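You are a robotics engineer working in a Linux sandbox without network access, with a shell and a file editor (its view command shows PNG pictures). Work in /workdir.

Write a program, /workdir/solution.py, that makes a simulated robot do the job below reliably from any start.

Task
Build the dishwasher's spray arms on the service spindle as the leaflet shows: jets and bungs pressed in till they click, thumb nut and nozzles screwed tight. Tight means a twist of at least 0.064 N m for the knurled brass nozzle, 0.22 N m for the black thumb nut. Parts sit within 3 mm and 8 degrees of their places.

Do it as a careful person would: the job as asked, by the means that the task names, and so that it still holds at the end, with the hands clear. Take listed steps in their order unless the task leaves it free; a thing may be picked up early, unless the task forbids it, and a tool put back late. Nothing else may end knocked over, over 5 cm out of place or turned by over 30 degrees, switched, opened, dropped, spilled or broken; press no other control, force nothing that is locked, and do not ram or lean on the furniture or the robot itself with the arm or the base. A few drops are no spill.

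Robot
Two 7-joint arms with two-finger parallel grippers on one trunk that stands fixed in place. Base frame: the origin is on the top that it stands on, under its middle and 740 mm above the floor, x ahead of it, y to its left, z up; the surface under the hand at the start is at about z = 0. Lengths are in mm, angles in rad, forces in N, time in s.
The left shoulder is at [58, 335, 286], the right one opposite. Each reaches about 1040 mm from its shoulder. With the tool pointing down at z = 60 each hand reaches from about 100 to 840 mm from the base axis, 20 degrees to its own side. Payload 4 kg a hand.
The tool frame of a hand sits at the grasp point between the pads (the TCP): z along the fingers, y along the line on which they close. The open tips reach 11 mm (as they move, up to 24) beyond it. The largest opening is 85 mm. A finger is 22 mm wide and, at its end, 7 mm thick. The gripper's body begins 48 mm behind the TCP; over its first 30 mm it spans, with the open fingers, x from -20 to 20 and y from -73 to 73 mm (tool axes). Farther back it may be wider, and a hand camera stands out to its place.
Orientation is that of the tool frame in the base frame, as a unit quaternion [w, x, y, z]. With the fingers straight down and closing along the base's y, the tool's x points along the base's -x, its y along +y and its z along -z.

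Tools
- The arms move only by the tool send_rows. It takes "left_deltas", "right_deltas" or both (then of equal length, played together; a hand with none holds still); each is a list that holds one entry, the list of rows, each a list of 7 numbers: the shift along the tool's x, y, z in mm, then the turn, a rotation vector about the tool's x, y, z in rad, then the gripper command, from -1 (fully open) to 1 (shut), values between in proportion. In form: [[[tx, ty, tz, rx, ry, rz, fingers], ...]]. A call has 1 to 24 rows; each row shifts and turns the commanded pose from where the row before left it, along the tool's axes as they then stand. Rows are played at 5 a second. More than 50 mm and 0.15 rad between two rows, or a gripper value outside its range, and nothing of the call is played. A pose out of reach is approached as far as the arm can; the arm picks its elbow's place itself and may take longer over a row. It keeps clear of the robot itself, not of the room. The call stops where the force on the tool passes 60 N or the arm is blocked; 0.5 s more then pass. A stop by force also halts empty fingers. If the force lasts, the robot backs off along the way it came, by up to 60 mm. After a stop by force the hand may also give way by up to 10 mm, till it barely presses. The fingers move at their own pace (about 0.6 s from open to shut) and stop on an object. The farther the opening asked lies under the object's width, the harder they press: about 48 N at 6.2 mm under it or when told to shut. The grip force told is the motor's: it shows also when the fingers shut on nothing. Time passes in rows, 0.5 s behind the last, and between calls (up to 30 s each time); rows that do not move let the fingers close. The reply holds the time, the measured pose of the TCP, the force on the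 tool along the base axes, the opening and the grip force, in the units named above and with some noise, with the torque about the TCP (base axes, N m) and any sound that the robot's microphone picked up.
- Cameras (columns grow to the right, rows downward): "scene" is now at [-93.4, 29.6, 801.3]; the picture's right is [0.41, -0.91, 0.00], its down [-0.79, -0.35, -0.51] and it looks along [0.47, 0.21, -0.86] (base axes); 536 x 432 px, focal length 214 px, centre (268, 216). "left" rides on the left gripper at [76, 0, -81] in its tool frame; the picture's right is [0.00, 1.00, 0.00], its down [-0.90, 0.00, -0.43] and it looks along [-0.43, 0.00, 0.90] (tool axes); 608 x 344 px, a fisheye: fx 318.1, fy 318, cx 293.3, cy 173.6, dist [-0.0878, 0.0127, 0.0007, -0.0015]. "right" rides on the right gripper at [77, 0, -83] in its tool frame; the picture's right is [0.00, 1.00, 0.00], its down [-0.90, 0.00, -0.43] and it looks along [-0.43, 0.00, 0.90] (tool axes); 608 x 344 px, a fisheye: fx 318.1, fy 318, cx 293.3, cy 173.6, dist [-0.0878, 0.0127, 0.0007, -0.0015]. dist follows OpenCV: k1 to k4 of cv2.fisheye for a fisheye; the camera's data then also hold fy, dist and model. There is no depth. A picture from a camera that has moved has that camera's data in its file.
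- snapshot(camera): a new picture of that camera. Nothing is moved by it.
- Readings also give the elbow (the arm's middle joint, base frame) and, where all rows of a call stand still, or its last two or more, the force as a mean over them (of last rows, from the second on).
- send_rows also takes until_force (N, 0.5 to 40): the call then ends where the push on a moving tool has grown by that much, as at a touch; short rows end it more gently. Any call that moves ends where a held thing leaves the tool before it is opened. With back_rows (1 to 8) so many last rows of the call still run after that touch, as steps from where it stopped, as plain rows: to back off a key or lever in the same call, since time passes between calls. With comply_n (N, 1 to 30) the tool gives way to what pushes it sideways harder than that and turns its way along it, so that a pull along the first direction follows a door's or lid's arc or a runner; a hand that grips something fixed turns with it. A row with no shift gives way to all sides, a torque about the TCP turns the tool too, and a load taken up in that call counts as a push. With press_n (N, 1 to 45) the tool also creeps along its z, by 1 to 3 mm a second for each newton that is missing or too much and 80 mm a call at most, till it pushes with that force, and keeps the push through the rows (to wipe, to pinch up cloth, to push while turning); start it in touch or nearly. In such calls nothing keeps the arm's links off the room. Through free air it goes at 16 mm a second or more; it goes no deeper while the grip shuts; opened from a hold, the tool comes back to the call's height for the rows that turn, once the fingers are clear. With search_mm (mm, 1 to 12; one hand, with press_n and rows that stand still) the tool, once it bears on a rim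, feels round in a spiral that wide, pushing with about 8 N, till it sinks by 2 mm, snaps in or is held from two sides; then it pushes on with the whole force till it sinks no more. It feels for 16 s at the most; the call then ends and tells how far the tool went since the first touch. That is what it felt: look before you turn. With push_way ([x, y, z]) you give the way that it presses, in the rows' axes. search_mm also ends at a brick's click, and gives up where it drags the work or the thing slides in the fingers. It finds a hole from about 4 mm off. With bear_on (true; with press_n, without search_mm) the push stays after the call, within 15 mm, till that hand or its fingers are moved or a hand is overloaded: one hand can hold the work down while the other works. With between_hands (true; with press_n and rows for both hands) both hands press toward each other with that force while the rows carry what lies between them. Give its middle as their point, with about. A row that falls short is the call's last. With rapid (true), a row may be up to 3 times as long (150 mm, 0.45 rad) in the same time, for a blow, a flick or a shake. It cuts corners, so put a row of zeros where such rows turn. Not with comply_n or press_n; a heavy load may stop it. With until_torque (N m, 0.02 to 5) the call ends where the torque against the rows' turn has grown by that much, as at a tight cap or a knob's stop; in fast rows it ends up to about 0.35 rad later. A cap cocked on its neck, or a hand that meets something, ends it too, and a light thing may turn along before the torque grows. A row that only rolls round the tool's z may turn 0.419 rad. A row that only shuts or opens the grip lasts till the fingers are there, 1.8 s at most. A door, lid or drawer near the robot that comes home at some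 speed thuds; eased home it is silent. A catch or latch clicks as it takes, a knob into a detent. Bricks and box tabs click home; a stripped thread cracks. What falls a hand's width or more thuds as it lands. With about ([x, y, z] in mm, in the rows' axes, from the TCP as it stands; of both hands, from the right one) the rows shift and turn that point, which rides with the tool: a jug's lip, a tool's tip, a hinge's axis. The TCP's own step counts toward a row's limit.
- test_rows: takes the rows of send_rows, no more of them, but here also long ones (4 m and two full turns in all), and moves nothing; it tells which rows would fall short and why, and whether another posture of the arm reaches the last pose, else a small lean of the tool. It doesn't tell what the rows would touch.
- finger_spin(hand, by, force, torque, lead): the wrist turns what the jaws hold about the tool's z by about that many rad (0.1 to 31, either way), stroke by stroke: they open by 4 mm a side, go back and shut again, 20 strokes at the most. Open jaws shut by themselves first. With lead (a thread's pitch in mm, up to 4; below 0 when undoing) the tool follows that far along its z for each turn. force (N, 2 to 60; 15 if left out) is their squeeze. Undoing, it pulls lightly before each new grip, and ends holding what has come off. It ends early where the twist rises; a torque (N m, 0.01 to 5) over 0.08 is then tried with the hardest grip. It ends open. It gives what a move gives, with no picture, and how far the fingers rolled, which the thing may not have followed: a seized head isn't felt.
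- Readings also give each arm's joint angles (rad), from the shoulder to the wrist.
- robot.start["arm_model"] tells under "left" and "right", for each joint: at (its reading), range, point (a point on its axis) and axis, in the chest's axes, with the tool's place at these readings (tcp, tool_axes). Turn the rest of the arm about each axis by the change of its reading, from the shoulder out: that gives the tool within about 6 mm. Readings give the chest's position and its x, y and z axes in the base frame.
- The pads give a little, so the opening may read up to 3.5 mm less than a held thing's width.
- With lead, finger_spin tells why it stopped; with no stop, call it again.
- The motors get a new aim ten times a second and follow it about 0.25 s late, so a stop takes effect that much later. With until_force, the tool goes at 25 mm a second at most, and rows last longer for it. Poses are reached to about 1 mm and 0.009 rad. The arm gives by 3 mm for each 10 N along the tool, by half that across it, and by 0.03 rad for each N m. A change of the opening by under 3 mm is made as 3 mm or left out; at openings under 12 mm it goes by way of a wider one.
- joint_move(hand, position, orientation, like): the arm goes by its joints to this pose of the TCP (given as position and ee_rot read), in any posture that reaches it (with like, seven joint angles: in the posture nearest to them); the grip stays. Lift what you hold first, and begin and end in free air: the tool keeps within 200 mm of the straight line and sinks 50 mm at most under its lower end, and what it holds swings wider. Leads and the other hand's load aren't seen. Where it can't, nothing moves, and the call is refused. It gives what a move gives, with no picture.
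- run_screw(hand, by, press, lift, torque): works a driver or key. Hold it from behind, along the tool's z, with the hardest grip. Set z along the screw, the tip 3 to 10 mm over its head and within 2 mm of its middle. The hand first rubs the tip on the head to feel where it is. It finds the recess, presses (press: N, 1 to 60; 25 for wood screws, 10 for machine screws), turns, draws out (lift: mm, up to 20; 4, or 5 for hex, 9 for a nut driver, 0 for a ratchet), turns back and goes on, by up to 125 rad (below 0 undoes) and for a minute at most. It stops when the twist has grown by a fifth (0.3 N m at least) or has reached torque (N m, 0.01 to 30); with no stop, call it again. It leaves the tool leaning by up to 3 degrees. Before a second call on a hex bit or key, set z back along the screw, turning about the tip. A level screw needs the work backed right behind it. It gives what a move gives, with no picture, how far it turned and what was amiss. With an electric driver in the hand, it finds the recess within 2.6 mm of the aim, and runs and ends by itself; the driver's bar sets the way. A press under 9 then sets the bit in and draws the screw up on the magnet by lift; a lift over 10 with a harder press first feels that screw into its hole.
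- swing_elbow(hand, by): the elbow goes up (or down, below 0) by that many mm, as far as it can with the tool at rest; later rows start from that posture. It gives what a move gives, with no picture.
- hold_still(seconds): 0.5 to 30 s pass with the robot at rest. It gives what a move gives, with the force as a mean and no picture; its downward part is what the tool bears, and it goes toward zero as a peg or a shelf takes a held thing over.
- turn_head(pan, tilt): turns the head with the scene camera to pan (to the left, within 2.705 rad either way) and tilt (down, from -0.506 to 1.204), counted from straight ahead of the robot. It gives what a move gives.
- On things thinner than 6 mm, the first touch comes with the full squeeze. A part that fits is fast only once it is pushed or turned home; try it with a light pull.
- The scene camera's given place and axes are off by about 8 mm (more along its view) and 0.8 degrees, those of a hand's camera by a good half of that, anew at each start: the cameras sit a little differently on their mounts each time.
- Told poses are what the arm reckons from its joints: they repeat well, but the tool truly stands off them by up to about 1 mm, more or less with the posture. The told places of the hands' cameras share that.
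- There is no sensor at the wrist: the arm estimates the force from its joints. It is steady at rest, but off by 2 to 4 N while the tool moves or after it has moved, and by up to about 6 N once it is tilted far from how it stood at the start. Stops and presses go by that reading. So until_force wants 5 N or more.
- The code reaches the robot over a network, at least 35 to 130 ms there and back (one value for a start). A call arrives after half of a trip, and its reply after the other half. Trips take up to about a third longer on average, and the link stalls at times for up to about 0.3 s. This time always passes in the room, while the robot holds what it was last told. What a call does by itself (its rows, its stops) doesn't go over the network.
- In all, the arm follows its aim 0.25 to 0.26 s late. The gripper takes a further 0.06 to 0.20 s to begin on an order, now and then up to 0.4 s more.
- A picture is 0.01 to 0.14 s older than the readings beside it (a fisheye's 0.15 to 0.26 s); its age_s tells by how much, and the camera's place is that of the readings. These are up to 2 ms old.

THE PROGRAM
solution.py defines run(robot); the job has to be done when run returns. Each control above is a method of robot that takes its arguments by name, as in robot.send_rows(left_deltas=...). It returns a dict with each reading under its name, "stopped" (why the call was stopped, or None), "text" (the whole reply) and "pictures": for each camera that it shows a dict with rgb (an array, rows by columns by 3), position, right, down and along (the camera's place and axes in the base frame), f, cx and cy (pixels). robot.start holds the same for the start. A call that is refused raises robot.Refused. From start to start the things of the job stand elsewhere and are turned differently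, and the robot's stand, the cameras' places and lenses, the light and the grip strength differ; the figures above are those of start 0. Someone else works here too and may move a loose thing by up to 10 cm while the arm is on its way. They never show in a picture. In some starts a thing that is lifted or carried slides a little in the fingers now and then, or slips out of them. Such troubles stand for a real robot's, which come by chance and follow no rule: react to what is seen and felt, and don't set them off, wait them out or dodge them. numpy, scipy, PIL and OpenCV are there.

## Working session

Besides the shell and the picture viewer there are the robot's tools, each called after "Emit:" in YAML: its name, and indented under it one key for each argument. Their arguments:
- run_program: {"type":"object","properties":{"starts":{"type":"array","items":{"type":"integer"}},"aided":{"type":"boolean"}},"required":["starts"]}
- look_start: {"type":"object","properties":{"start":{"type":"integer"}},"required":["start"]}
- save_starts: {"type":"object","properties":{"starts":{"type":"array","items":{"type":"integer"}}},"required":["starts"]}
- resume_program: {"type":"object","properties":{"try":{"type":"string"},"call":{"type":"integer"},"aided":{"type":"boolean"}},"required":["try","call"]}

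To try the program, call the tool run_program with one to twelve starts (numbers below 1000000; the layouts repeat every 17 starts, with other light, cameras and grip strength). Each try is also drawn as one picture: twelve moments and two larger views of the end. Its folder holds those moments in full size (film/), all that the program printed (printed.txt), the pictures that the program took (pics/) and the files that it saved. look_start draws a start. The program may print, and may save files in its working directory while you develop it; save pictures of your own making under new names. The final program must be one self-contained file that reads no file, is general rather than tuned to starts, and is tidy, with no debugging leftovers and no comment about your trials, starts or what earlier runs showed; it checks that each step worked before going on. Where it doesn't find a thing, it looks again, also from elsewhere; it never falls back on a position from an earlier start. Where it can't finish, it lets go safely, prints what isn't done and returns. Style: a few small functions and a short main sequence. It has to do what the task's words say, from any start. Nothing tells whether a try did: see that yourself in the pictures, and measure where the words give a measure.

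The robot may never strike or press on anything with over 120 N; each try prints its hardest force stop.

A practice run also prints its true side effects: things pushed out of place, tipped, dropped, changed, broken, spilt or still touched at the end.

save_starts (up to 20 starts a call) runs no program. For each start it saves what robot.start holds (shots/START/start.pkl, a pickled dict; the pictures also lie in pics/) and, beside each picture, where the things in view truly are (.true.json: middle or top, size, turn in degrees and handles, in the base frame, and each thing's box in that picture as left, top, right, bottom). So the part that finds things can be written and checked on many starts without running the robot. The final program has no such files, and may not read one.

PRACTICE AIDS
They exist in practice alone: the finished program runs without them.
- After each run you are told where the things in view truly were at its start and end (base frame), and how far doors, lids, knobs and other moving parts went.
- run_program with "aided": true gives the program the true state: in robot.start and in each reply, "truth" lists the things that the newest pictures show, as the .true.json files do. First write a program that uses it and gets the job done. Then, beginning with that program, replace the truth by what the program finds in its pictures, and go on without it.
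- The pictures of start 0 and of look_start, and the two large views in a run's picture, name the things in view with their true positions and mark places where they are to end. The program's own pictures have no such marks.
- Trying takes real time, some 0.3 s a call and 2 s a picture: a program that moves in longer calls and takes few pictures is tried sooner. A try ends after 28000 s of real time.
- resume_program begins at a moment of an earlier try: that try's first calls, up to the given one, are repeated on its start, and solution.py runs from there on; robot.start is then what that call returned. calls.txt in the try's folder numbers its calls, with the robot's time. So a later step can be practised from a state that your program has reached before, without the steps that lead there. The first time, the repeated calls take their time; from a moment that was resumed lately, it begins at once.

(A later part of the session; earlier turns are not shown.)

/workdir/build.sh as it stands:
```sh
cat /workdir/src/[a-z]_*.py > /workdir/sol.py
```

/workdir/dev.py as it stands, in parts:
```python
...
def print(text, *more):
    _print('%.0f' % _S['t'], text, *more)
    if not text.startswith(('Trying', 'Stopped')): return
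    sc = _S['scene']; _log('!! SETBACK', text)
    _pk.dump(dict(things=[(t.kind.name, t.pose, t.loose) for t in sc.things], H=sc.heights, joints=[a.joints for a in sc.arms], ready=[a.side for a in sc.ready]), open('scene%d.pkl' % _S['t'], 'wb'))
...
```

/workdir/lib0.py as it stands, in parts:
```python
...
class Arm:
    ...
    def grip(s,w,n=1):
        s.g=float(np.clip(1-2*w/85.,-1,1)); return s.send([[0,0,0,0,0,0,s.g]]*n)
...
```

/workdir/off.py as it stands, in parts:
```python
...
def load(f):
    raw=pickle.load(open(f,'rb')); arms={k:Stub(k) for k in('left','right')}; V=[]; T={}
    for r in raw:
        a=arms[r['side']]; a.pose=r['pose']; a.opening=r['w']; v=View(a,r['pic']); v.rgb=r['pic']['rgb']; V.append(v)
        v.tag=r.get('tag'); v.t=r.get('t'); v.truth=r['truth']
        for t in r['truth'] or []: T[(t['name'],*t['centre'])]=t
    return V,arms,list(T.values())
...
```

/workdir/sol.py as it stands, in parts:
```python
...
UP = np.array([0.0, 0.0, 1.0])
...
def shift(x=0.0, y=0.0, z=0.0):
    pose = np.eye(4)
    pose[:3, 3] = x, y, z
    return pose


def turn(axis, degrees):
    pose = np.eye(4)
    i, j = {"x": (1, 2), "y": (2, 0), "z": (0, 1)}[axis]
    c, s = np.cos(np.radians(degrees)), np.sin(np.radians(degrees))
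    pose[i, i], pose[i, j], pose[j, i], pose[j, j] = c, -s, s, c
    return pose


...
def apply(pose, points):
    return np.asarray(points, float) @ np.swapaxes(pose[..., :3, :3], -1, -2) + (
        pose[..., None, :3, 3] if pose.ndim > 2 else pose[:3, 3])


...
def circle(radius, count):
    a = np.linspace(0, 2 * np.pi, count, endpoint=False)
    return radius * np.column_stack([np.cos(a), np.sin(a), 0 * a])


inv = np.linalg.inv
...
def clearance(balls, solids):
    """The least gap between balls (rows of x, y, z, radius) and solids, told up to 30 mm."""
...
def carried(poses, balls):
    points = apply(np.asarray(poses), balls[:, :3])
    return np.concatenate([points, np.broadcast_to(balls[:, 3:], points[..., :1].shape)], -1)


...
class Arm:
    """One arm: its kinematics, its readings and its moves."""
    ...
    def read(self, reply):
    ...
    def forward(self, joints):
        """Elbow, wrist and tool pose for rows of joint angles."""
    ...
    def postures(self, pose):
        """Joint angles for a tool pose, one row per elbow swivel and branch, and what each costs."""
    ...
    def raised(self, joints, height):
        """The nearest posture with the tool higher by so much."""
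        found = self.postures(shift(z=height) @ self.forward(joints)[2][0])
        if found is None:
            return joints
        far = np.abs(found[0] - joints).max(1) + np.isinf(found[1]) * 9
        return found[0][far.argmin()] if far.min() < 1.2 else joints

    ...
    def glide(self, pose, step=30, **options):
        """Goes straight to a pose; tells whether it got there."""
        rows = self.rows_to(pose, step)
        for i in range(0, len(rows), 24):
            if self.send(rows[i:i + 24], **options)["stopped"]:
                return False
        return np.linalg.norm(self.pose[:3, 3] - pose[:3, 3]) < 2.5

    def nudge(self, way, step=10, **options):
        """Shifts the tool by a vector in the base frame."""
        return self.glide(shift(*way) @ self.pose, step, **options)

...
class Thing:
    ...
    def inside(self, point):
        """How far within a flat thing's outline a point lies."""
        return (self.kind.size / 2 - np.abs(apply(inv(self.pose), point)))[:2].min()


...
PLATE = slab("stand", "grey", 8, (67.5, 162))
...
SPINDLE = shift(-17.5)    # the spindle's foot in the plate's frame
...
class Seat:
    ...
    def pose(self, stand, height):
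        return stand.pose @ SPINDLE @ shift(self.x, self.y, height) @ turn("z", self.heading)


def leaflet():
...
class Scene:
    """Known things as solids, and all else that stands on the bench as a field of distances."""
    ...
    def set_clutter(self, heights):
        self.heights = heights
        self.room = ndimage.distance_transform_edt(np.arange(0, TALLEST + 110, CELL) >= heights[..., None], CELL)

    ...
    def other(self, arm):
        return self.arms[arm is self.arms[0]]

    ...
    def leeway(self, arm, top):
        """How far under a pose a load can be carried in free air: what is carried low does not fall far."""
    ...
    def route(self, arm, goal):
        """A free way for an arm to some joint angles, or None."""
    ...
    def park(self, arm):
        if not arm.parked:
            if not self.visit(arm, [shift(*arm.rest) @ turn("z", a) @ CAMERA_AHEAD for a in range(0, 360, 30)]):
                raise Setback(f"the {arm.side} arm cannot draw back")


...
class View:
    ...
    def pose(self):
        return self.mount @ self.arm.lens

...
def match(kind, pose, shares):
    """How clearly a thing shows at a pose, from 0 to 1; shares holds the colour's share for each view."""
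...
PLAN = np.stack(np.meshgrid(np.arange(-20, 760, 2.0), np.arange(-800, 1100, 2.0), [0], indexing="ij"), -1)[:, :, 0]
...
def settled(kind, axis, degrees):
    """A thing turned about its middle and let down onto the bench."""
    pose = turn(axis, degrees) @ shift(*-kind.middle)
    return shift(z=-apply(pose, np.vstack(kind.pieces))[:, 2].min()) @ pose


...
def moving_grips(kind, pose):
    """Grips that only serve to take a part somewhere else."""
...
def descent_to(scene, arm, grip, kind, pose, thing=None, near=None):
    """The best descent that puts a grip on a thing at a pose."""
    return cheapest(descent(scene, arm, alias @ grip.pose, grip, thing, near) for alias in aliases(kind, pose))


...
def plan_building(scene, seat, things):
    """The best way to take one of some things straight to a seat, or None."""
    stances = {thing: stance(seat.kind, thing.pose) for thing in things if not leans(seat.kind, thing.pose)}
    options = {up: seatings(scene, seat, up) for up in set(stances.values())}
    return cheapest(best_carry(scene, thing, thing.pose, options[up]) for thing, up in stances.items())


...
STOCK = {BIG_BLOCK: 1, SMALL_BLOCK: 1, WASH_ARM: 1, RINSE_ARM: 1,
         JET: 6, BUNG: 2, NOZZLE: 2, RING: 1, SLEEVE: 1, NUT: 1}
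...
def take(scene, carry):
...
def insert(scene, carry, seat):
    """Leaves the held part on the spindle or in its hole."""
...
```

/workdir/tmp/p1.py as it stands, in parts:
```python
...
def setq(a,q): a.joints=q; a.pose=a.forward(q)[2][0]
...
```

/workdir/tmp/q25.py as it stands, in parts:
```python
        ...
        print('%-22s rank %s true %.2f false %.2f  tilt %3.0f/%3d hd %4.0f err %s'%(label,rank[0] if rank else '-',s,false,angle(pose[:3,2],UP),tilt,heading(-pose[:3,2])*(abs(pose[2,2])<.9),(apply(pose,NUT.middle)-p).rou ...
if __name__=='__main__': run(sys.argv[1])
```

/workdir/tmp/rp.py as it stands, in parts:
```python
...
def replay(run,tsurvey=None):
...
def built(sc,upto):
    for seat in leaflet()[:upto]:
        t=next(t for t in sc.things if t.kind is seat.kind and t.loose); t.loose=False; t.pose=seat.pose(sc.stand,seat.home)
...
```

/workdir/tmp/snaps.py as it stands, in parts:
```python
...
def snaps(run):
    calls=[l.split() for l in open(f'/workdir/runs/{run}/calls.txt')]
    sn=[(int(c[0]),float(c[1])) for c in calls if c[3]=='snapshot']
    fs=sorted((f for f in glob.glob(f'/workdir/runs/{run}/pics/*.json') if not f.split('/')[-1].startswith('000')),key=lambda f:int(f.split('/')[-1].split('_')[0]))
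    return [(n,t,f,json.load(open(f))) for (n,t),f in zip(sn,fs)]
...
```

```bash
cd /workdir
python3 - <<'E'
import glob,re,numpy as np
n=0;rows=[]
for f in sorted(glob.glob('/workdir/runs/0[34]*/log.txt')):
    run=f.split('/')[-2]
    if run[:3] not in ('033','035','037','039','045'): continue
    L=open(f).read().split('\n'); n+=1
    st=next((l for l in L if l.startswith('      stand [')),None)
    if not st: continue
    c=np.array(re.search(r'\[(.*?)\]',st)[1].split(),float)[:2]-[17.5,0]
    for i,l in enumerate(L):
        m=re.search(r'SETBACK.*the (.*) slipped',l)
        if m:
            prev=[x for x in L[:i] if re.match(r' *[\d.]+    #',x)]
            P=[np.array(re.search(r'\[([-\d. ]+)\] F',x)[1].split(),float) for x in prev[-3:] if re.search(r'\[([-\d. ]+)\] F',x)]
            tk=max(j for j in range(i) if re.match(r' *[\d.]+ take ',L[j]))
            t0=float(L[tk].split()[0]); cl=[x for x in L[tk:i] if re.search(r' g([1-9]\d)',x)]
            dt=float(l.split()[0])-float(cl[0].split()[0]) if cl else -1
            s=next((x for x in L[i:] if 'seek ->' in x),None)
            q=np.array(re.search(r'\[(.*?)\]',s)[1].split(),float) if s else np.zeros(3)
            print(run,'%-13s'%m[1],'after %4.1fs'%dt,'hand',(P[-2]-[*c,0]).round().astype(int),'->',(P[-1]-[*c,0]).round().astype(int),'lands',(q-[*c,0]).round().astype(int),'ON STAND' if abs(q[0]-c[0]-17.5)<68 and abs(q[1]-c[1])<162 else '')
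print(n,'tries')
E
```

```text
033_start48 bearing ring  after  6.3s hand [ -12 -210  175] -> [ 11 -66 163] lands [ 221 -135   17] 
033_start50 wash arm      after  3.7s hand [-124    1   38] -> [-125    1  126] lands [-47  -8  19] ON STAND
033_start66 jet           after  6.3s hand [-172  351  262] -> [-110  235  156] lands [-166  361    8] 
033_start66 nozzle        after  2.1s hand [106 -92  40] -> [107 -92 119] lands [ 154 -188    9] 
035_start18 bearing ring  after  4.7s hand [ 23 -94 143] -> [ 23 -95 143] lands [ 43 -86  12] ON STAND
035_start18 wash arm      after  7.3s hand [-162  -76   90] -> [-162  -76   90] lands [-261  -32   11] 
035_start20 bearing ring  after  6.6s hand [-42 -51 116] -> [-42 -51 115] lands [-66 -57   7] 
035_start20 wash arm      after  7.6s hand [-243   80  131] -> [-243   80  131] lands [-390  -70    0] 
035_start21 bearing ring  after  8.4s hand [-40   8 160] -> [-40   8 160] lands [-144   29    4] 
035_start21 wash arm      after  8.7s hand [-66  14 179] -> [-67  14 180] lands [-122   28   14] 
035_start21 jet           after 13.9s hand [-47  12 170] -> [-46  11 170] lands [-197   38    8] 
035_start21 jet           after  8.8s hand [-119   21   99] -> [-119   21   99] lands [-144  -21    8] 
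035_start21 jet           after 13.7s hand [-26  22 194] -> [-26  22 194] lands [-96 -37   8] 
035_start21 bung          after 22.3s hand [  3 143  93] -> [  3 143  93] lands [149 121  10] 
035_start21 bung          after  8.3s hand [-29 246  85] -> [-29 246  85] lands [-97 185  10] 
035_start21 spacer sleeve after 12.8s hand [  98 -199   81] -> [  98 -199   81] lands [ 124 -135   12] 
035_start21 rinse arm     after  9.9s hand [ 19 -19 166] -> [ 20 -19 166] lands [-99 -39  37] 
035_start21 thumb nut     after  8.5s hand [-32 -39 170] -> [-32 -39 170] lands [-150 -221    9] 
035_start21 nozzle        after  7.6s hand [ 29  54 149] -> [ 29  54 149] lands [110  48   9] 
035_start21 nozzle        after 12.8s hand [ 40 -28 169] -> [ 40 -27 169] lands [176 310   9] 
035_start21 nozzle        after  1.3s hand [176 301  28] -> [176 301  39] lands [173 315   9] 
035_start21 nozzle        after  3.4s hand [172 300  77] -> [138 283  71] lands [140 215   9] 
035_start23 bearing ring  after  7.0s hand [-25  24 171] -> [-26  24 171] lands [-231   75    4] 
035_start23 wash arm      after  8.5s hand [-114   36  138] -> [-114   37  138] lands [-144   87   11] 
035_start23 jet           after 10.1s hand [  69 -147  161] -> [  69 -147  161] lands [ 108 -296    8] 
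035_start23 jet           after  8.2s hand [-89 -40 134] -> [-89 -40 133] lands [-66  25   8] 
035_start23 jet           after 13.3s hand [ 59 -45 191] -> [ 59 -45 191] lands [-264 -173    8] 
035_start23 bung          after 26.0s hand [  16 -155   84] -> [  16 -155   84] lands [-107 -164   10] 
035_start23 bung          after 10.0s hand [ -59 -136  175] -> [ -59 -136  175] lands [-131 -126   10] 
035_start23 spacer sleeve after 12.6s hand [ 60  37 159] -> [ 60  37 158] lands [99 73 12] 
035_start23 rinse arm     after  8.8s hand [ -7 -76 157] -> [ -7 -77 157] lands [ 80 -27  14] ON STAND
035_start23 thumb nut     after  8.4s hand [ 62 -66 137] -> [ 62 -66 136] lands [ 43 -73  25] ON STAND
035_start23 nozzle        after 12.7s hand [ 30 130 141] -> [ 30 130 141] lands [43 54 17] ON STAND
035_start23 nozzle        after  4.4s hand [ 94 331  78] -> [ 86 298  75] lands [102 298   9] 
037_start100 jet           after 13.0s hand [-217  113   75] -> [-186   73   89] lands [-214   52    8] 
037_start100 jet           after  5.9s hand [-162  363   78] -> [-56 257  90] lands [-206  235   12] 
037_start100 nozzle        after  2.3s hand [-164 -296   39] -> [-163 -296   78] lands [-135 -277    9] 
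037_start101 jet           after  3.6s hand [-194  -94   78] -> [-182  -91   79] lands [-203  -93    8] 
037_start101 spacer sleeve after 11.3s hand [-107 -235   80] -> [ -58 -173  112] lands [-37 -77  12] ON STAND
037_start104 jet           after 11.0s hand [-102  333   78] -> [-73 294  84] lands [ 52 419   8] 
037_start104 rinse arm     after  3.1s hand [ -48 -284   36] -> [ -48 -285   69] lands [ -67 -299    7] 
037_start105 wash arm      after  5.6s hand [-145    9   70] -> [-98   0 136] lands [-88  45  11] 
039_start112 bearing ring  after  4.6s hand [-103 -206   70] -> [ -74 -177   84] lands [ -96 -206    4] 
039_start112 wash arm      after  3.2s hand [-139   38   38] -> [-139   38   79] lands [-176   10    9] 
039_start112 bung          after  5.0s hand [-175   74   80] -> [-119  108   80] lands [-177  118   11] 
039_start115 jet           after  7.1s hand [-57 266  90] -> [-51 191 120] lands [-79 144   8] 
039_start116 jet           after 14.5s hand [-113  210   80] -> [-83 181 111] lands [-64 147   8] 
039_start118 nozzle        after  5.6s hand [  30 -153  100] -> [  31 -156   99] lands [  40 -126   17] ON STAND
039_start120 jet           after 22.1s hand [-62 159  90] -> [-58 154 100] lands [-72 131   8] 
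039_start120 nozzle        after  4.5s hand [   2 -208   70] -> [ -26 -212   70] lands [ -11 -221   12] 
045_start136 jet           after 14.5s hand [ 78 166 120] -> [ 67  69 180] lands [ 16 235  22] 
045_start137 jet           after 12.4s hand [-86 175 107] -> [-65 160  91] lands [-106   84    8] 
045_start137 nozzle        after  3.8s hand [ -14 -389  108] -> [  23 -292  103] lands [-123 -300    9] 
045_start137 nozzle        after  4.2s hand [-114 -312   78] -> [ -65 -243   86] lands [ -20 -241    9] 
045_start140 nozzle        after  2.2s hand [118  88  39] -> [118  88 124] lands [112  97   9] 
045_start143 wash arm      after  4.6s hand [-147   19   68] -> [-110   32   70] lands [-113   -3   11] 
44 tries
```

```bash
cd /workdir && cat > tmp/m1.py <<'E'
# which resting places on the plate have a grip? m1.py run kind built n
from rp import *
run,kn,nb,N=sys.argv[1],sys.argv[2],int(sys.argv[3]),int(sys.argv[4]); kind=globals()[kn]
def scene_of(run,nb):
    f=f'/workdir/tmp/sc_{run}.pkl'
    if not os.path.exists(f):
        sc,_,_=replay(run); pickle.dump(([(t.kind.name,t.pose,t.loose) for t in sc.things],sc.heights,[a.side for a in sc.ready]),open(f,'wb'))
    th_,H,rd=pickle.load(open(f,'rb')); K={k.name:k for k in [PLATE,*STOCK]}
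    sc=Scene([Arm(R,'left'),Arm(R,'right')]); sc.things=[Thing(K[n],p,l) for n,p,l in th_]; sc.stand=sc.things[0]; sc.set_clutter(H); sc.ready=[a for a in sc.arms if a.side in rd]
    for a in sc.arms: park(sc,a)
    built(sc,nb); sc.things=[t for t in sc.things if not (t.loose and sc.stand.inside(t.middle)>-20)]
    return sc
def has_take(sc,t):
    return any(descent_to(sc,a,g,t.kind,t.pose,t) for g in sorted(moving_grips(t.kind,t.pose),key=lambda g:g.cost) for a in sc.ready)
if __name__=='__main__':
    sc=scene_of(run,nb); rng=np.random.default_rng(1); S=sc.stand.pose@SPINDLE; out=[]
    while len(out)<N:
        x,y,a=rng.uniform(-48,83),rng.uniform(-160,160),rng.uniform(0,360)
        t=Thing(kind,S@shift(x,y,8)@turn('z',a)@settled(kind,'y',-90))
        if clearance(carried(t.pose,kind.balls),sc.fixtures)<0: continue
        sc.things.append(t); ok=has_take(sc,t); sc.things.pop(); out.append((x,y,a,ok))
        pickle.dump(out,open(f'/workdir/tmp/map_{run}_{kn}.pkl','wb'))
    print(run,kn,'graspable',np.mean([o[3] for o in out]))
E
export OMP_NUM_THREADS=1 OPENBLAS_NUM_THREADS=1; (timeout 560 python3 tmp/m1.py 048_start160 BUNG 9 200 > tmp/m1a.txt 2>&1 & sleep 3; timeout 550 python3 tmp/m1.py 048_start162 NOZZLE 14 200 > tmp/m1b.txt 2>&1; wait); cat tmp/m1a.txt tmp/m1b.txt
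cat > tmp/m2.py <<'E'
import pickle,sys,cv2,numpy as np
ims=[]
for f in sys.argv[1:]:
    o=pickle.load(open(f,'rb')); im=np.full((460,1020,3),255,np.uint8); P=lambda x,y:(int(510-3*y),int(280-3*x))
    for a,b in [((-50,-162),(85,162)),((-19,-162),(19,162)),((61,-18.5),(73,18.5)),((-23,124),(23,136)),((-23,-124),(23,-136))]: cv2.rectangle(im,P(*a),P(*b),(90,90,90),1)
    cv2.circle(im,P(0,0),66,(90,90,90),1)
    for x,y,a,ok in o: cv2.circle(im,P(x,y),5,{1:(0,170,0),0:(0,0,255),2:(255,120,0)}[int(ok)],-1)
    cv2.putText(im,'%s n=%d ok %.2f'%(f,len(o),np.mean([q[3]>0 for q in o])),(10,18),0,.55,(0,0,0),1); ims.append(im)
cv2.imwrite('/workdir/tmp/a.png',np.vstack(ims))
E
python3 tmp/m2.py tmp/map_048_start160_BUNG.pkl tmp/map_048_start162_NOZZLE.pkl
```

```text
048_start160 BUNG graspable 0.655
048_start162 NOZZLE graspable 0.605
```

View /workdir/tmp/a.png

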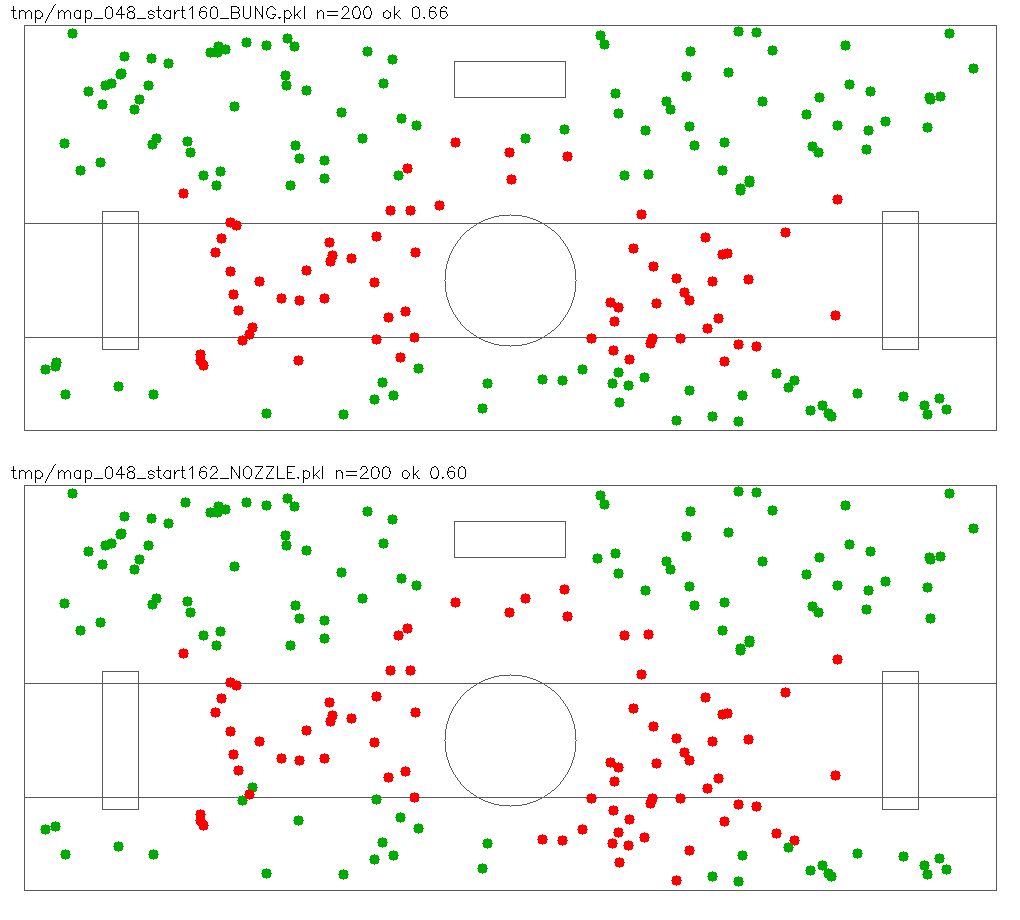

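```bash
cd /workdir
cat > tmp/sb.py <<'E'
import glob
def sub(old,new,n=1):
    hits=[p for p in sorted(glob.glob('/workdir/src/*.py')) if old in open(p).read()]
    assert len(hits)==1 and open(hits[0]).read().count(old)==n,(old,hits)
    s=open(hits[0]).read(); open(hits[0],'w').write(s.replace(old,new))
E
python3 - <<'E'
import sys; sys.path.insert(0,'/workdir/tmp')
from sb import sub
# ---- routes round the stand
sub('''    def raised(self, joints, height):
        """The nearest posture with the tool higher by so much."""
        found = self.postures(shift(z=height) @ self.forward(joints)[2][0])
''','''    def raised(self, joints, height, aside=(0, 0)):
        """The nearest posture with the tool higher, and aside, by so much."""
        found = self.postures(shift(*aside, height) @ self.forward(joints)[2][0])
''')
sub('''    def paths(self, arm, start, goal):
        """Ways from one set of joint angles to another; with a load, the low ones come first."""
        if arm.load:
            vias = np.linspace(start, goal, 5)[1:-1]
            lifts = [260 - pose[2, 3] - self.leeway(arm, shift(z=260 - pose[2, 3]) @ pose)
                     for pose in arm.forward(vias)[2]]
            for more in sorted(product((0, 30, 70), repeat=3), key=sum):
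                yield [start, *map(arm.raised, vias, np.add(lifts, more)), goal]
''','''    def detour(self, arm, start, goal):
        """Three postures on a way round the stand, or None: a part that falls on it may roll under the spray arms."""
        ends = apply(inv(self.stand.pose), arm.forward([start, goal])[2][:, :3, 3])
        line = apply(self.stand.pose, skirting(*ends))
        along = np.linalg.norm(np.diff(line, axis=0), axis=1).cumsum()
        vias = start + np.outer(along[:-1] / along[-1], goal - start)
        vias = [arm.raised(via, 0, (point - pose[:3, 3])[:2])
                for via, point, pose in zip(vias, line[1:], arm.forward(vias)[2])]
        return vias if np.abs(arm.forward(vias)[2][:, :2, 3] - line[1:-1, :2]).max() < 1 else None

    def low_paths(self, arm, start, vias, goal):
        """Ways through some postures, each raised or sunk; the low ones come first."""
        lifts = [260 - pose[2, 3] - self.leeway(arm, shift(z=260 - pose[2, 3]) @ pose) for pose in arm.forward(vias)[2]]
        for more in sorted(product((0, 30, 70), repeat=len(vias)), key=sum):
            yield [start, *map(arm.raised, vias, np.add(lifts, more)), goal]

    def paths(self, arm, start, goal):
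        """Ways from one set of joint angles to another, those with the least harm from a slip first."""
        vias = arm.load and arm.load.kind.round and self.detour(arm, start, goal)
        if vias:
            yield from self.low_paths(arm, start, vias, goal)
        if arm.load:
            yield from self.low_paths(arm, start, np.linspace(start, goal, 5)[1:-1], goal)
''')
sub('''class Scene:
''','''def skirting(start, end):
    """Five points on a short line between two places in the stand's frame that passes over little of its plate."""
    def risk(line):
        return sum(np.linalg.norm(b - a) * (1 + 6 * (np.abs(np.linspace(a, b, 20)) < half + 20).all(1).mean())
                   for a, b in zip(line[:, :2], line[1:, :2]))

    half, lines = PLATE.size[:2] / 2, [np.linspace(start, end, 5)]
    for x, y in (half + 40) * list(product((1, -1), repeat=2)):
        for gate in np.array([[x, end[1], end[2]], [end[0], y, end[2]]]):
            far, near = np.array([[-x, y, end[2]], [x, y, end[2]]])
            lines += [np.array([*np.linspace(start, gate, 4), end]),
                      np.array([*np.linspace(start, near, 3), gate, end]), np.array([start, far, near, gate, end])]
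    return min(lines, key=risk)


class Scene:
''')
# ---- the way out as a pose
sub("self.load = self.grip = self.held = self.origin = None\n        self.clicks, self.aside = 0, np.zeros(3)\n","self.load = self.grip = self.held = self.origin = self.way_out = None\n        self.clicks = 0\n")
sub('''    if arm.aside.any():
        aside, arm.aside = arm.aside, np.zeros(3)
        arm.nudge(aside + UP * 2, 5)
''','''    if arm.way_out is not None:
        pose, arm.way_out = arm.way_out, None
        arm.glide(shift(z=2) @ pose, 5)
''')
sub("        arm.aside = aside\n","        arm.way_out = shift(*aside) @ pose\n")
sub("arm.aside, thing.gone = -25 * pose[:3, 2], True","arm.way_out, thing.gone = arm.pose @ shift(z=-25), True")
E
sh build.sh; awk 'length>120' sol.py; grep -n "\.aside" sol.py
cat > tmp/d1.py <<'E'
# offline: routes of all carries on a surveyed layout; how far they run over the plate, with and without the detour
import sys; run=sys.argv[1]; sys.argv=['',run,'JET','0','0']
from m1 import *
import sol
def over(sc,a,path):
    q=np.vstack([np.linspace(p,r,30) for p,r in zip(path,path[1:])]); P=a.forward(q)[2][:,:3,3]; d=np.linalg.norm(np.diff(P,axis=0),axis=1)
    on=np.array([sc.stand.inside(p)>-15 for p in P[1:]]); return d.sum(),d[on].sum(),np.average(P[1:,2],weights=d),P
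im=np.full((700,1100,3),255,np.uint8)
sc=scene_of(run,0); c0=sc.stand.middle; X=lambda p:(int(550-(p[1]-c0[1])),int(300-(p[0]-c0[0])))
cv2.rectangle(im,X(c0+[67,162,0]),X(c0-[67,162,0]),(0,0,0),1); tot=np.zeros((2,3)); n=0
for seat in leaflet():
    things=[t for t in sc.things if t.loose and t.kind is seat.kind]
    if not things: sc.things.append(Thing(seat.kind,seat.pose(sc.stand,seat.home),False)); continue
    c=plan_building(sc,seat,things); t=c.thing if c else things[0]
    if c and seat.kind.round:
        a=c.take.arm; park(sc,sc.other(a)); a.load,a.grip=t,c.grip.pose
        setq(a,a.raised(c.take.joints,-sc.leeway(a,c.take.top))); g=a.raised(c.leave.joints,-sc.leeway(a,c.leave.top))
        t0=time.time(); new=sc.route(a,g); t0=time.time()-t0; ok=sc.detour(a,a.joints,g) is not None
        sc.detour=lambda *k:None; old=sc.route(a,g); del sc.detour
        o,w=over(sc,a,old),over(sc,a,new); tot+=[o[:3],w[:3]]; n+=1
        print('  %-13s old %3.0f/%3.0f z%3.0f  new %3.0f/%3.0f z%3.0f %s %.1fs'%(seat.kind.name,*o[:3],*w[:3],'' if ok else 'no ik',t0))
        for P,col in (o[3],(200,200,200)),(w[3],(200,60,0)): cv2.polylines(im,[np.array([X(p) for p in P])],False,col,1)
        a.load=None; setq(a,c.leave.joints)
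    t.loose=False; t.pose=seat.pose(sc.stand,seat.home)
print(run,'mean old',tot[0]/n,'new',tot[1]/n); cv2.imwrite(f'/workdir/tmp/d_{run}.png',im)
E
export OMP_NUM_THREADS=1 OPENBLAS_NUM_THREADS=1; (for s in 160 158 166; do timeout 180 python3 tmp/d1.py 048_start$s; done > tmp/d1a.txt 2>&1 & sleep 3; for s in 162 167 163; do timeout 180 python3 tmp/d1.py 048_start$s; done > tmp/d1b.txt 2>&1; wait); cat tmp/d1a.txt tmp/d1b.txt
```

```text
1503:    if not arm.glide(shift(*way.aside + UP * height) @ way.pose, 25):
1536:    arm.glide(shift(*way.aside + UP * (thing.kind.height + 6)) @ pose, 15)
1538:    if not (reach_round(arm, pose, way.aside) and arm.close_on(grip.width, least)):
1581:    pose = shift(*leave.aside) @ leave.pose
  bearing ring  old 395/188 z117  new 463/ 67 z105  0.0s
  jet           old 332/144 z104  new 456/ 97 z126  0.0s
  jet           old 465/ 81 z104  new 440/ 80 z100  0.0s
  bung          old 277/ 79 z 89  new 352/ 37 z 91  0.0s
  bung          old 447/179 z144  new 447/179 z144  0.2s
  spacer sleeve old 344/200 z123  new 420/ 68 z127  0.0s
  thumb nut     old 312/212 z114  new 371/ 66 z120  0.0s
  nozzle        old 391/153 z147  new 391/153 z147 no ik 0.2s
048_start160 mean old [370.13 154.45 117.72] new [417.45  93.42 119.97]
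  bearing ring  old 327/139 z107  new 381/ 67 z105  0.0s
  jet           old 219/157 z120  new 374/122 z191  0.0s
  jet           old 314/111 z159  new 314/111 z159  0.2s
  jet           old 235/ 90 z125  new 299/ 94 z138  0.1s
  bung          old 182/ 54 z 96  new 194/ 33 z 96  0.0s
  bung          old 609/363 z130  new 755/ 32 z133  0.2s
  spacer sleeve old 203/104 z118  new 210/ 69 z131  0.1s
  thumb nut     old 405/198 z111  new 452/ 66 z121  0.1s
  nozzle        old 311/266 z152  new 311/266 z152 no ik 0.1s
  nozzle        old 405/270 z127  new 405/270 z127  0.3s
048_start158 mean old [321.   175.22 124.49] new [369.52 112.93 135.17]
  jet           old 316/139 z118  new 412/ 84 z131  0.1s
  jet           old 346/217 z154  new 346/217 z154  0.2s
  jet           old 287/ 81 z102  new 287/ 81 z102  0.2s
  jet           old 331/111 z115  new 339/ 84 z111  0.1s
  jet           old 140/ 95 z118  new 215/ 57 z128  0.1s
  bung          old 265/149 z124  new 396/ 32 z 95  0.0s
  spacer sleeve old 191/138 z126  new 260/ 67 z126  0.1s
  thumb nut     old 375/208 z119  new 533/ 71 z113  0.0s
  nozzle        old 350/241 z153  new 350/241 z153 no ik 0.1s
048_start166 mean old [288.97 153.18 125.39] new [348.86 103.82 123.54]
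  bearing ring  old 259/218 z128  new 324/ 67 z119  0.0s
  jet           old 162/139 z133  new 158/133 z131  0.0s
  jet           old 494/116 z108  new 540/ 86 z118  0.1s
  bung          old 196/162 z134  new 386/ 33 z129  0.0s
  bung          old 903/534 z178  new 826/529 z198  0.3s
  spacer sleeve old 313/177 z141  new 548/ 69 z128  0.1s
  thumb nut     old 171/ 77 z148  new 205/ 66 z151  0.0s
048_start162 mean old [356.88 203.32 138.57] new [426.71 140.29 139.18]
  bearing ring  old 235/212 z121  new 408/162 z135  0.0s
  jet           old 299/170 z111  new 446/ 59 z 94  0.0s
  jet           old 542/318 z138  new 600/208 z145  0.1s
  jet           old 335/ 87 z 99  new 413/ 63 z 97  0.0s
  jet           old 548/368 z152  new 495/ 86 z105  0.0s
  jet           old 290/ 65 z104  new 299/ 65 z108  0.0s
  jet           old 258/119 z114  new 399/ 54 z 95  0.0s
  bung          old 140/117 z111  new 311/ 37 z108  0.0s
  bung          old 520/184 z121  new 520/184 z121 no ik 0.0s
  spacer sleeve old 239/ 89 z148  new 227/ 82 z143  0.0s
  thumb nut     old 213/166 z136  new 283/105 z145  0.0s
  nozzle        old 443/229 z112  new 476/ 22 z133  0.1s
048_start167 mean old [338.48 176.91 122.25] new [406.44  93.8  118.96]
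  bearing ring  old 340/201 z112  new 399/ 64 z117  0.0s
  jet           old 220/117 z171  new 220/117 z171  0.1s
  jet           old 315/298 z151  new 315/298 z151  0.2s
  bung          old 254/ 74 z 98  new 361/ 37 z 93  0.0s
  bung          old 616/385 z117  new 701/263 z141  0.2s
  thumb nut     old 119/103 z164  new 140/102 z166  0.0s
  nozzle        old 401/166 z169  new 707/111 z167  0.1s
  nozzle        old 279/222 z159  new 279/222 z159 no ik 0.0s
048_start163 mean old [317.83 195.69 142.55] new [390.26 151.89 145.62]
```

```bash
cd /workdir; ls; ls src; wc -l src/*.py
```

```text
__pycache__
ba0.py
build.sh
core.py
core2.py
core3.py
dev.py
drop.py
ex1.py
kin0.py
lg.sh
lib0.py
meas.py
mk.sh
mkd.sh
mont.py
mv.py
off.py
ov.py
pics
runs
shots
sol.py
solution.py
src
st.py
start0
tmp
vis0.py
vw.py
a_geom.py
b_arm.py
b_kinds.py
c_scene.py
d_vision.py
e_find.py
f_plan.py
g_look.py
h_steps.py
  122 src/a_geom.py
  223 src/b_arm.py
  123 src/b_kinds.py
  156 src/c_scene.py
  182 src/d_vision.py
  233 src/e_find.py
  273 src/f_plan.py
  177 src/g_look.py
  355 src/h_steps.py
 1844 total
```

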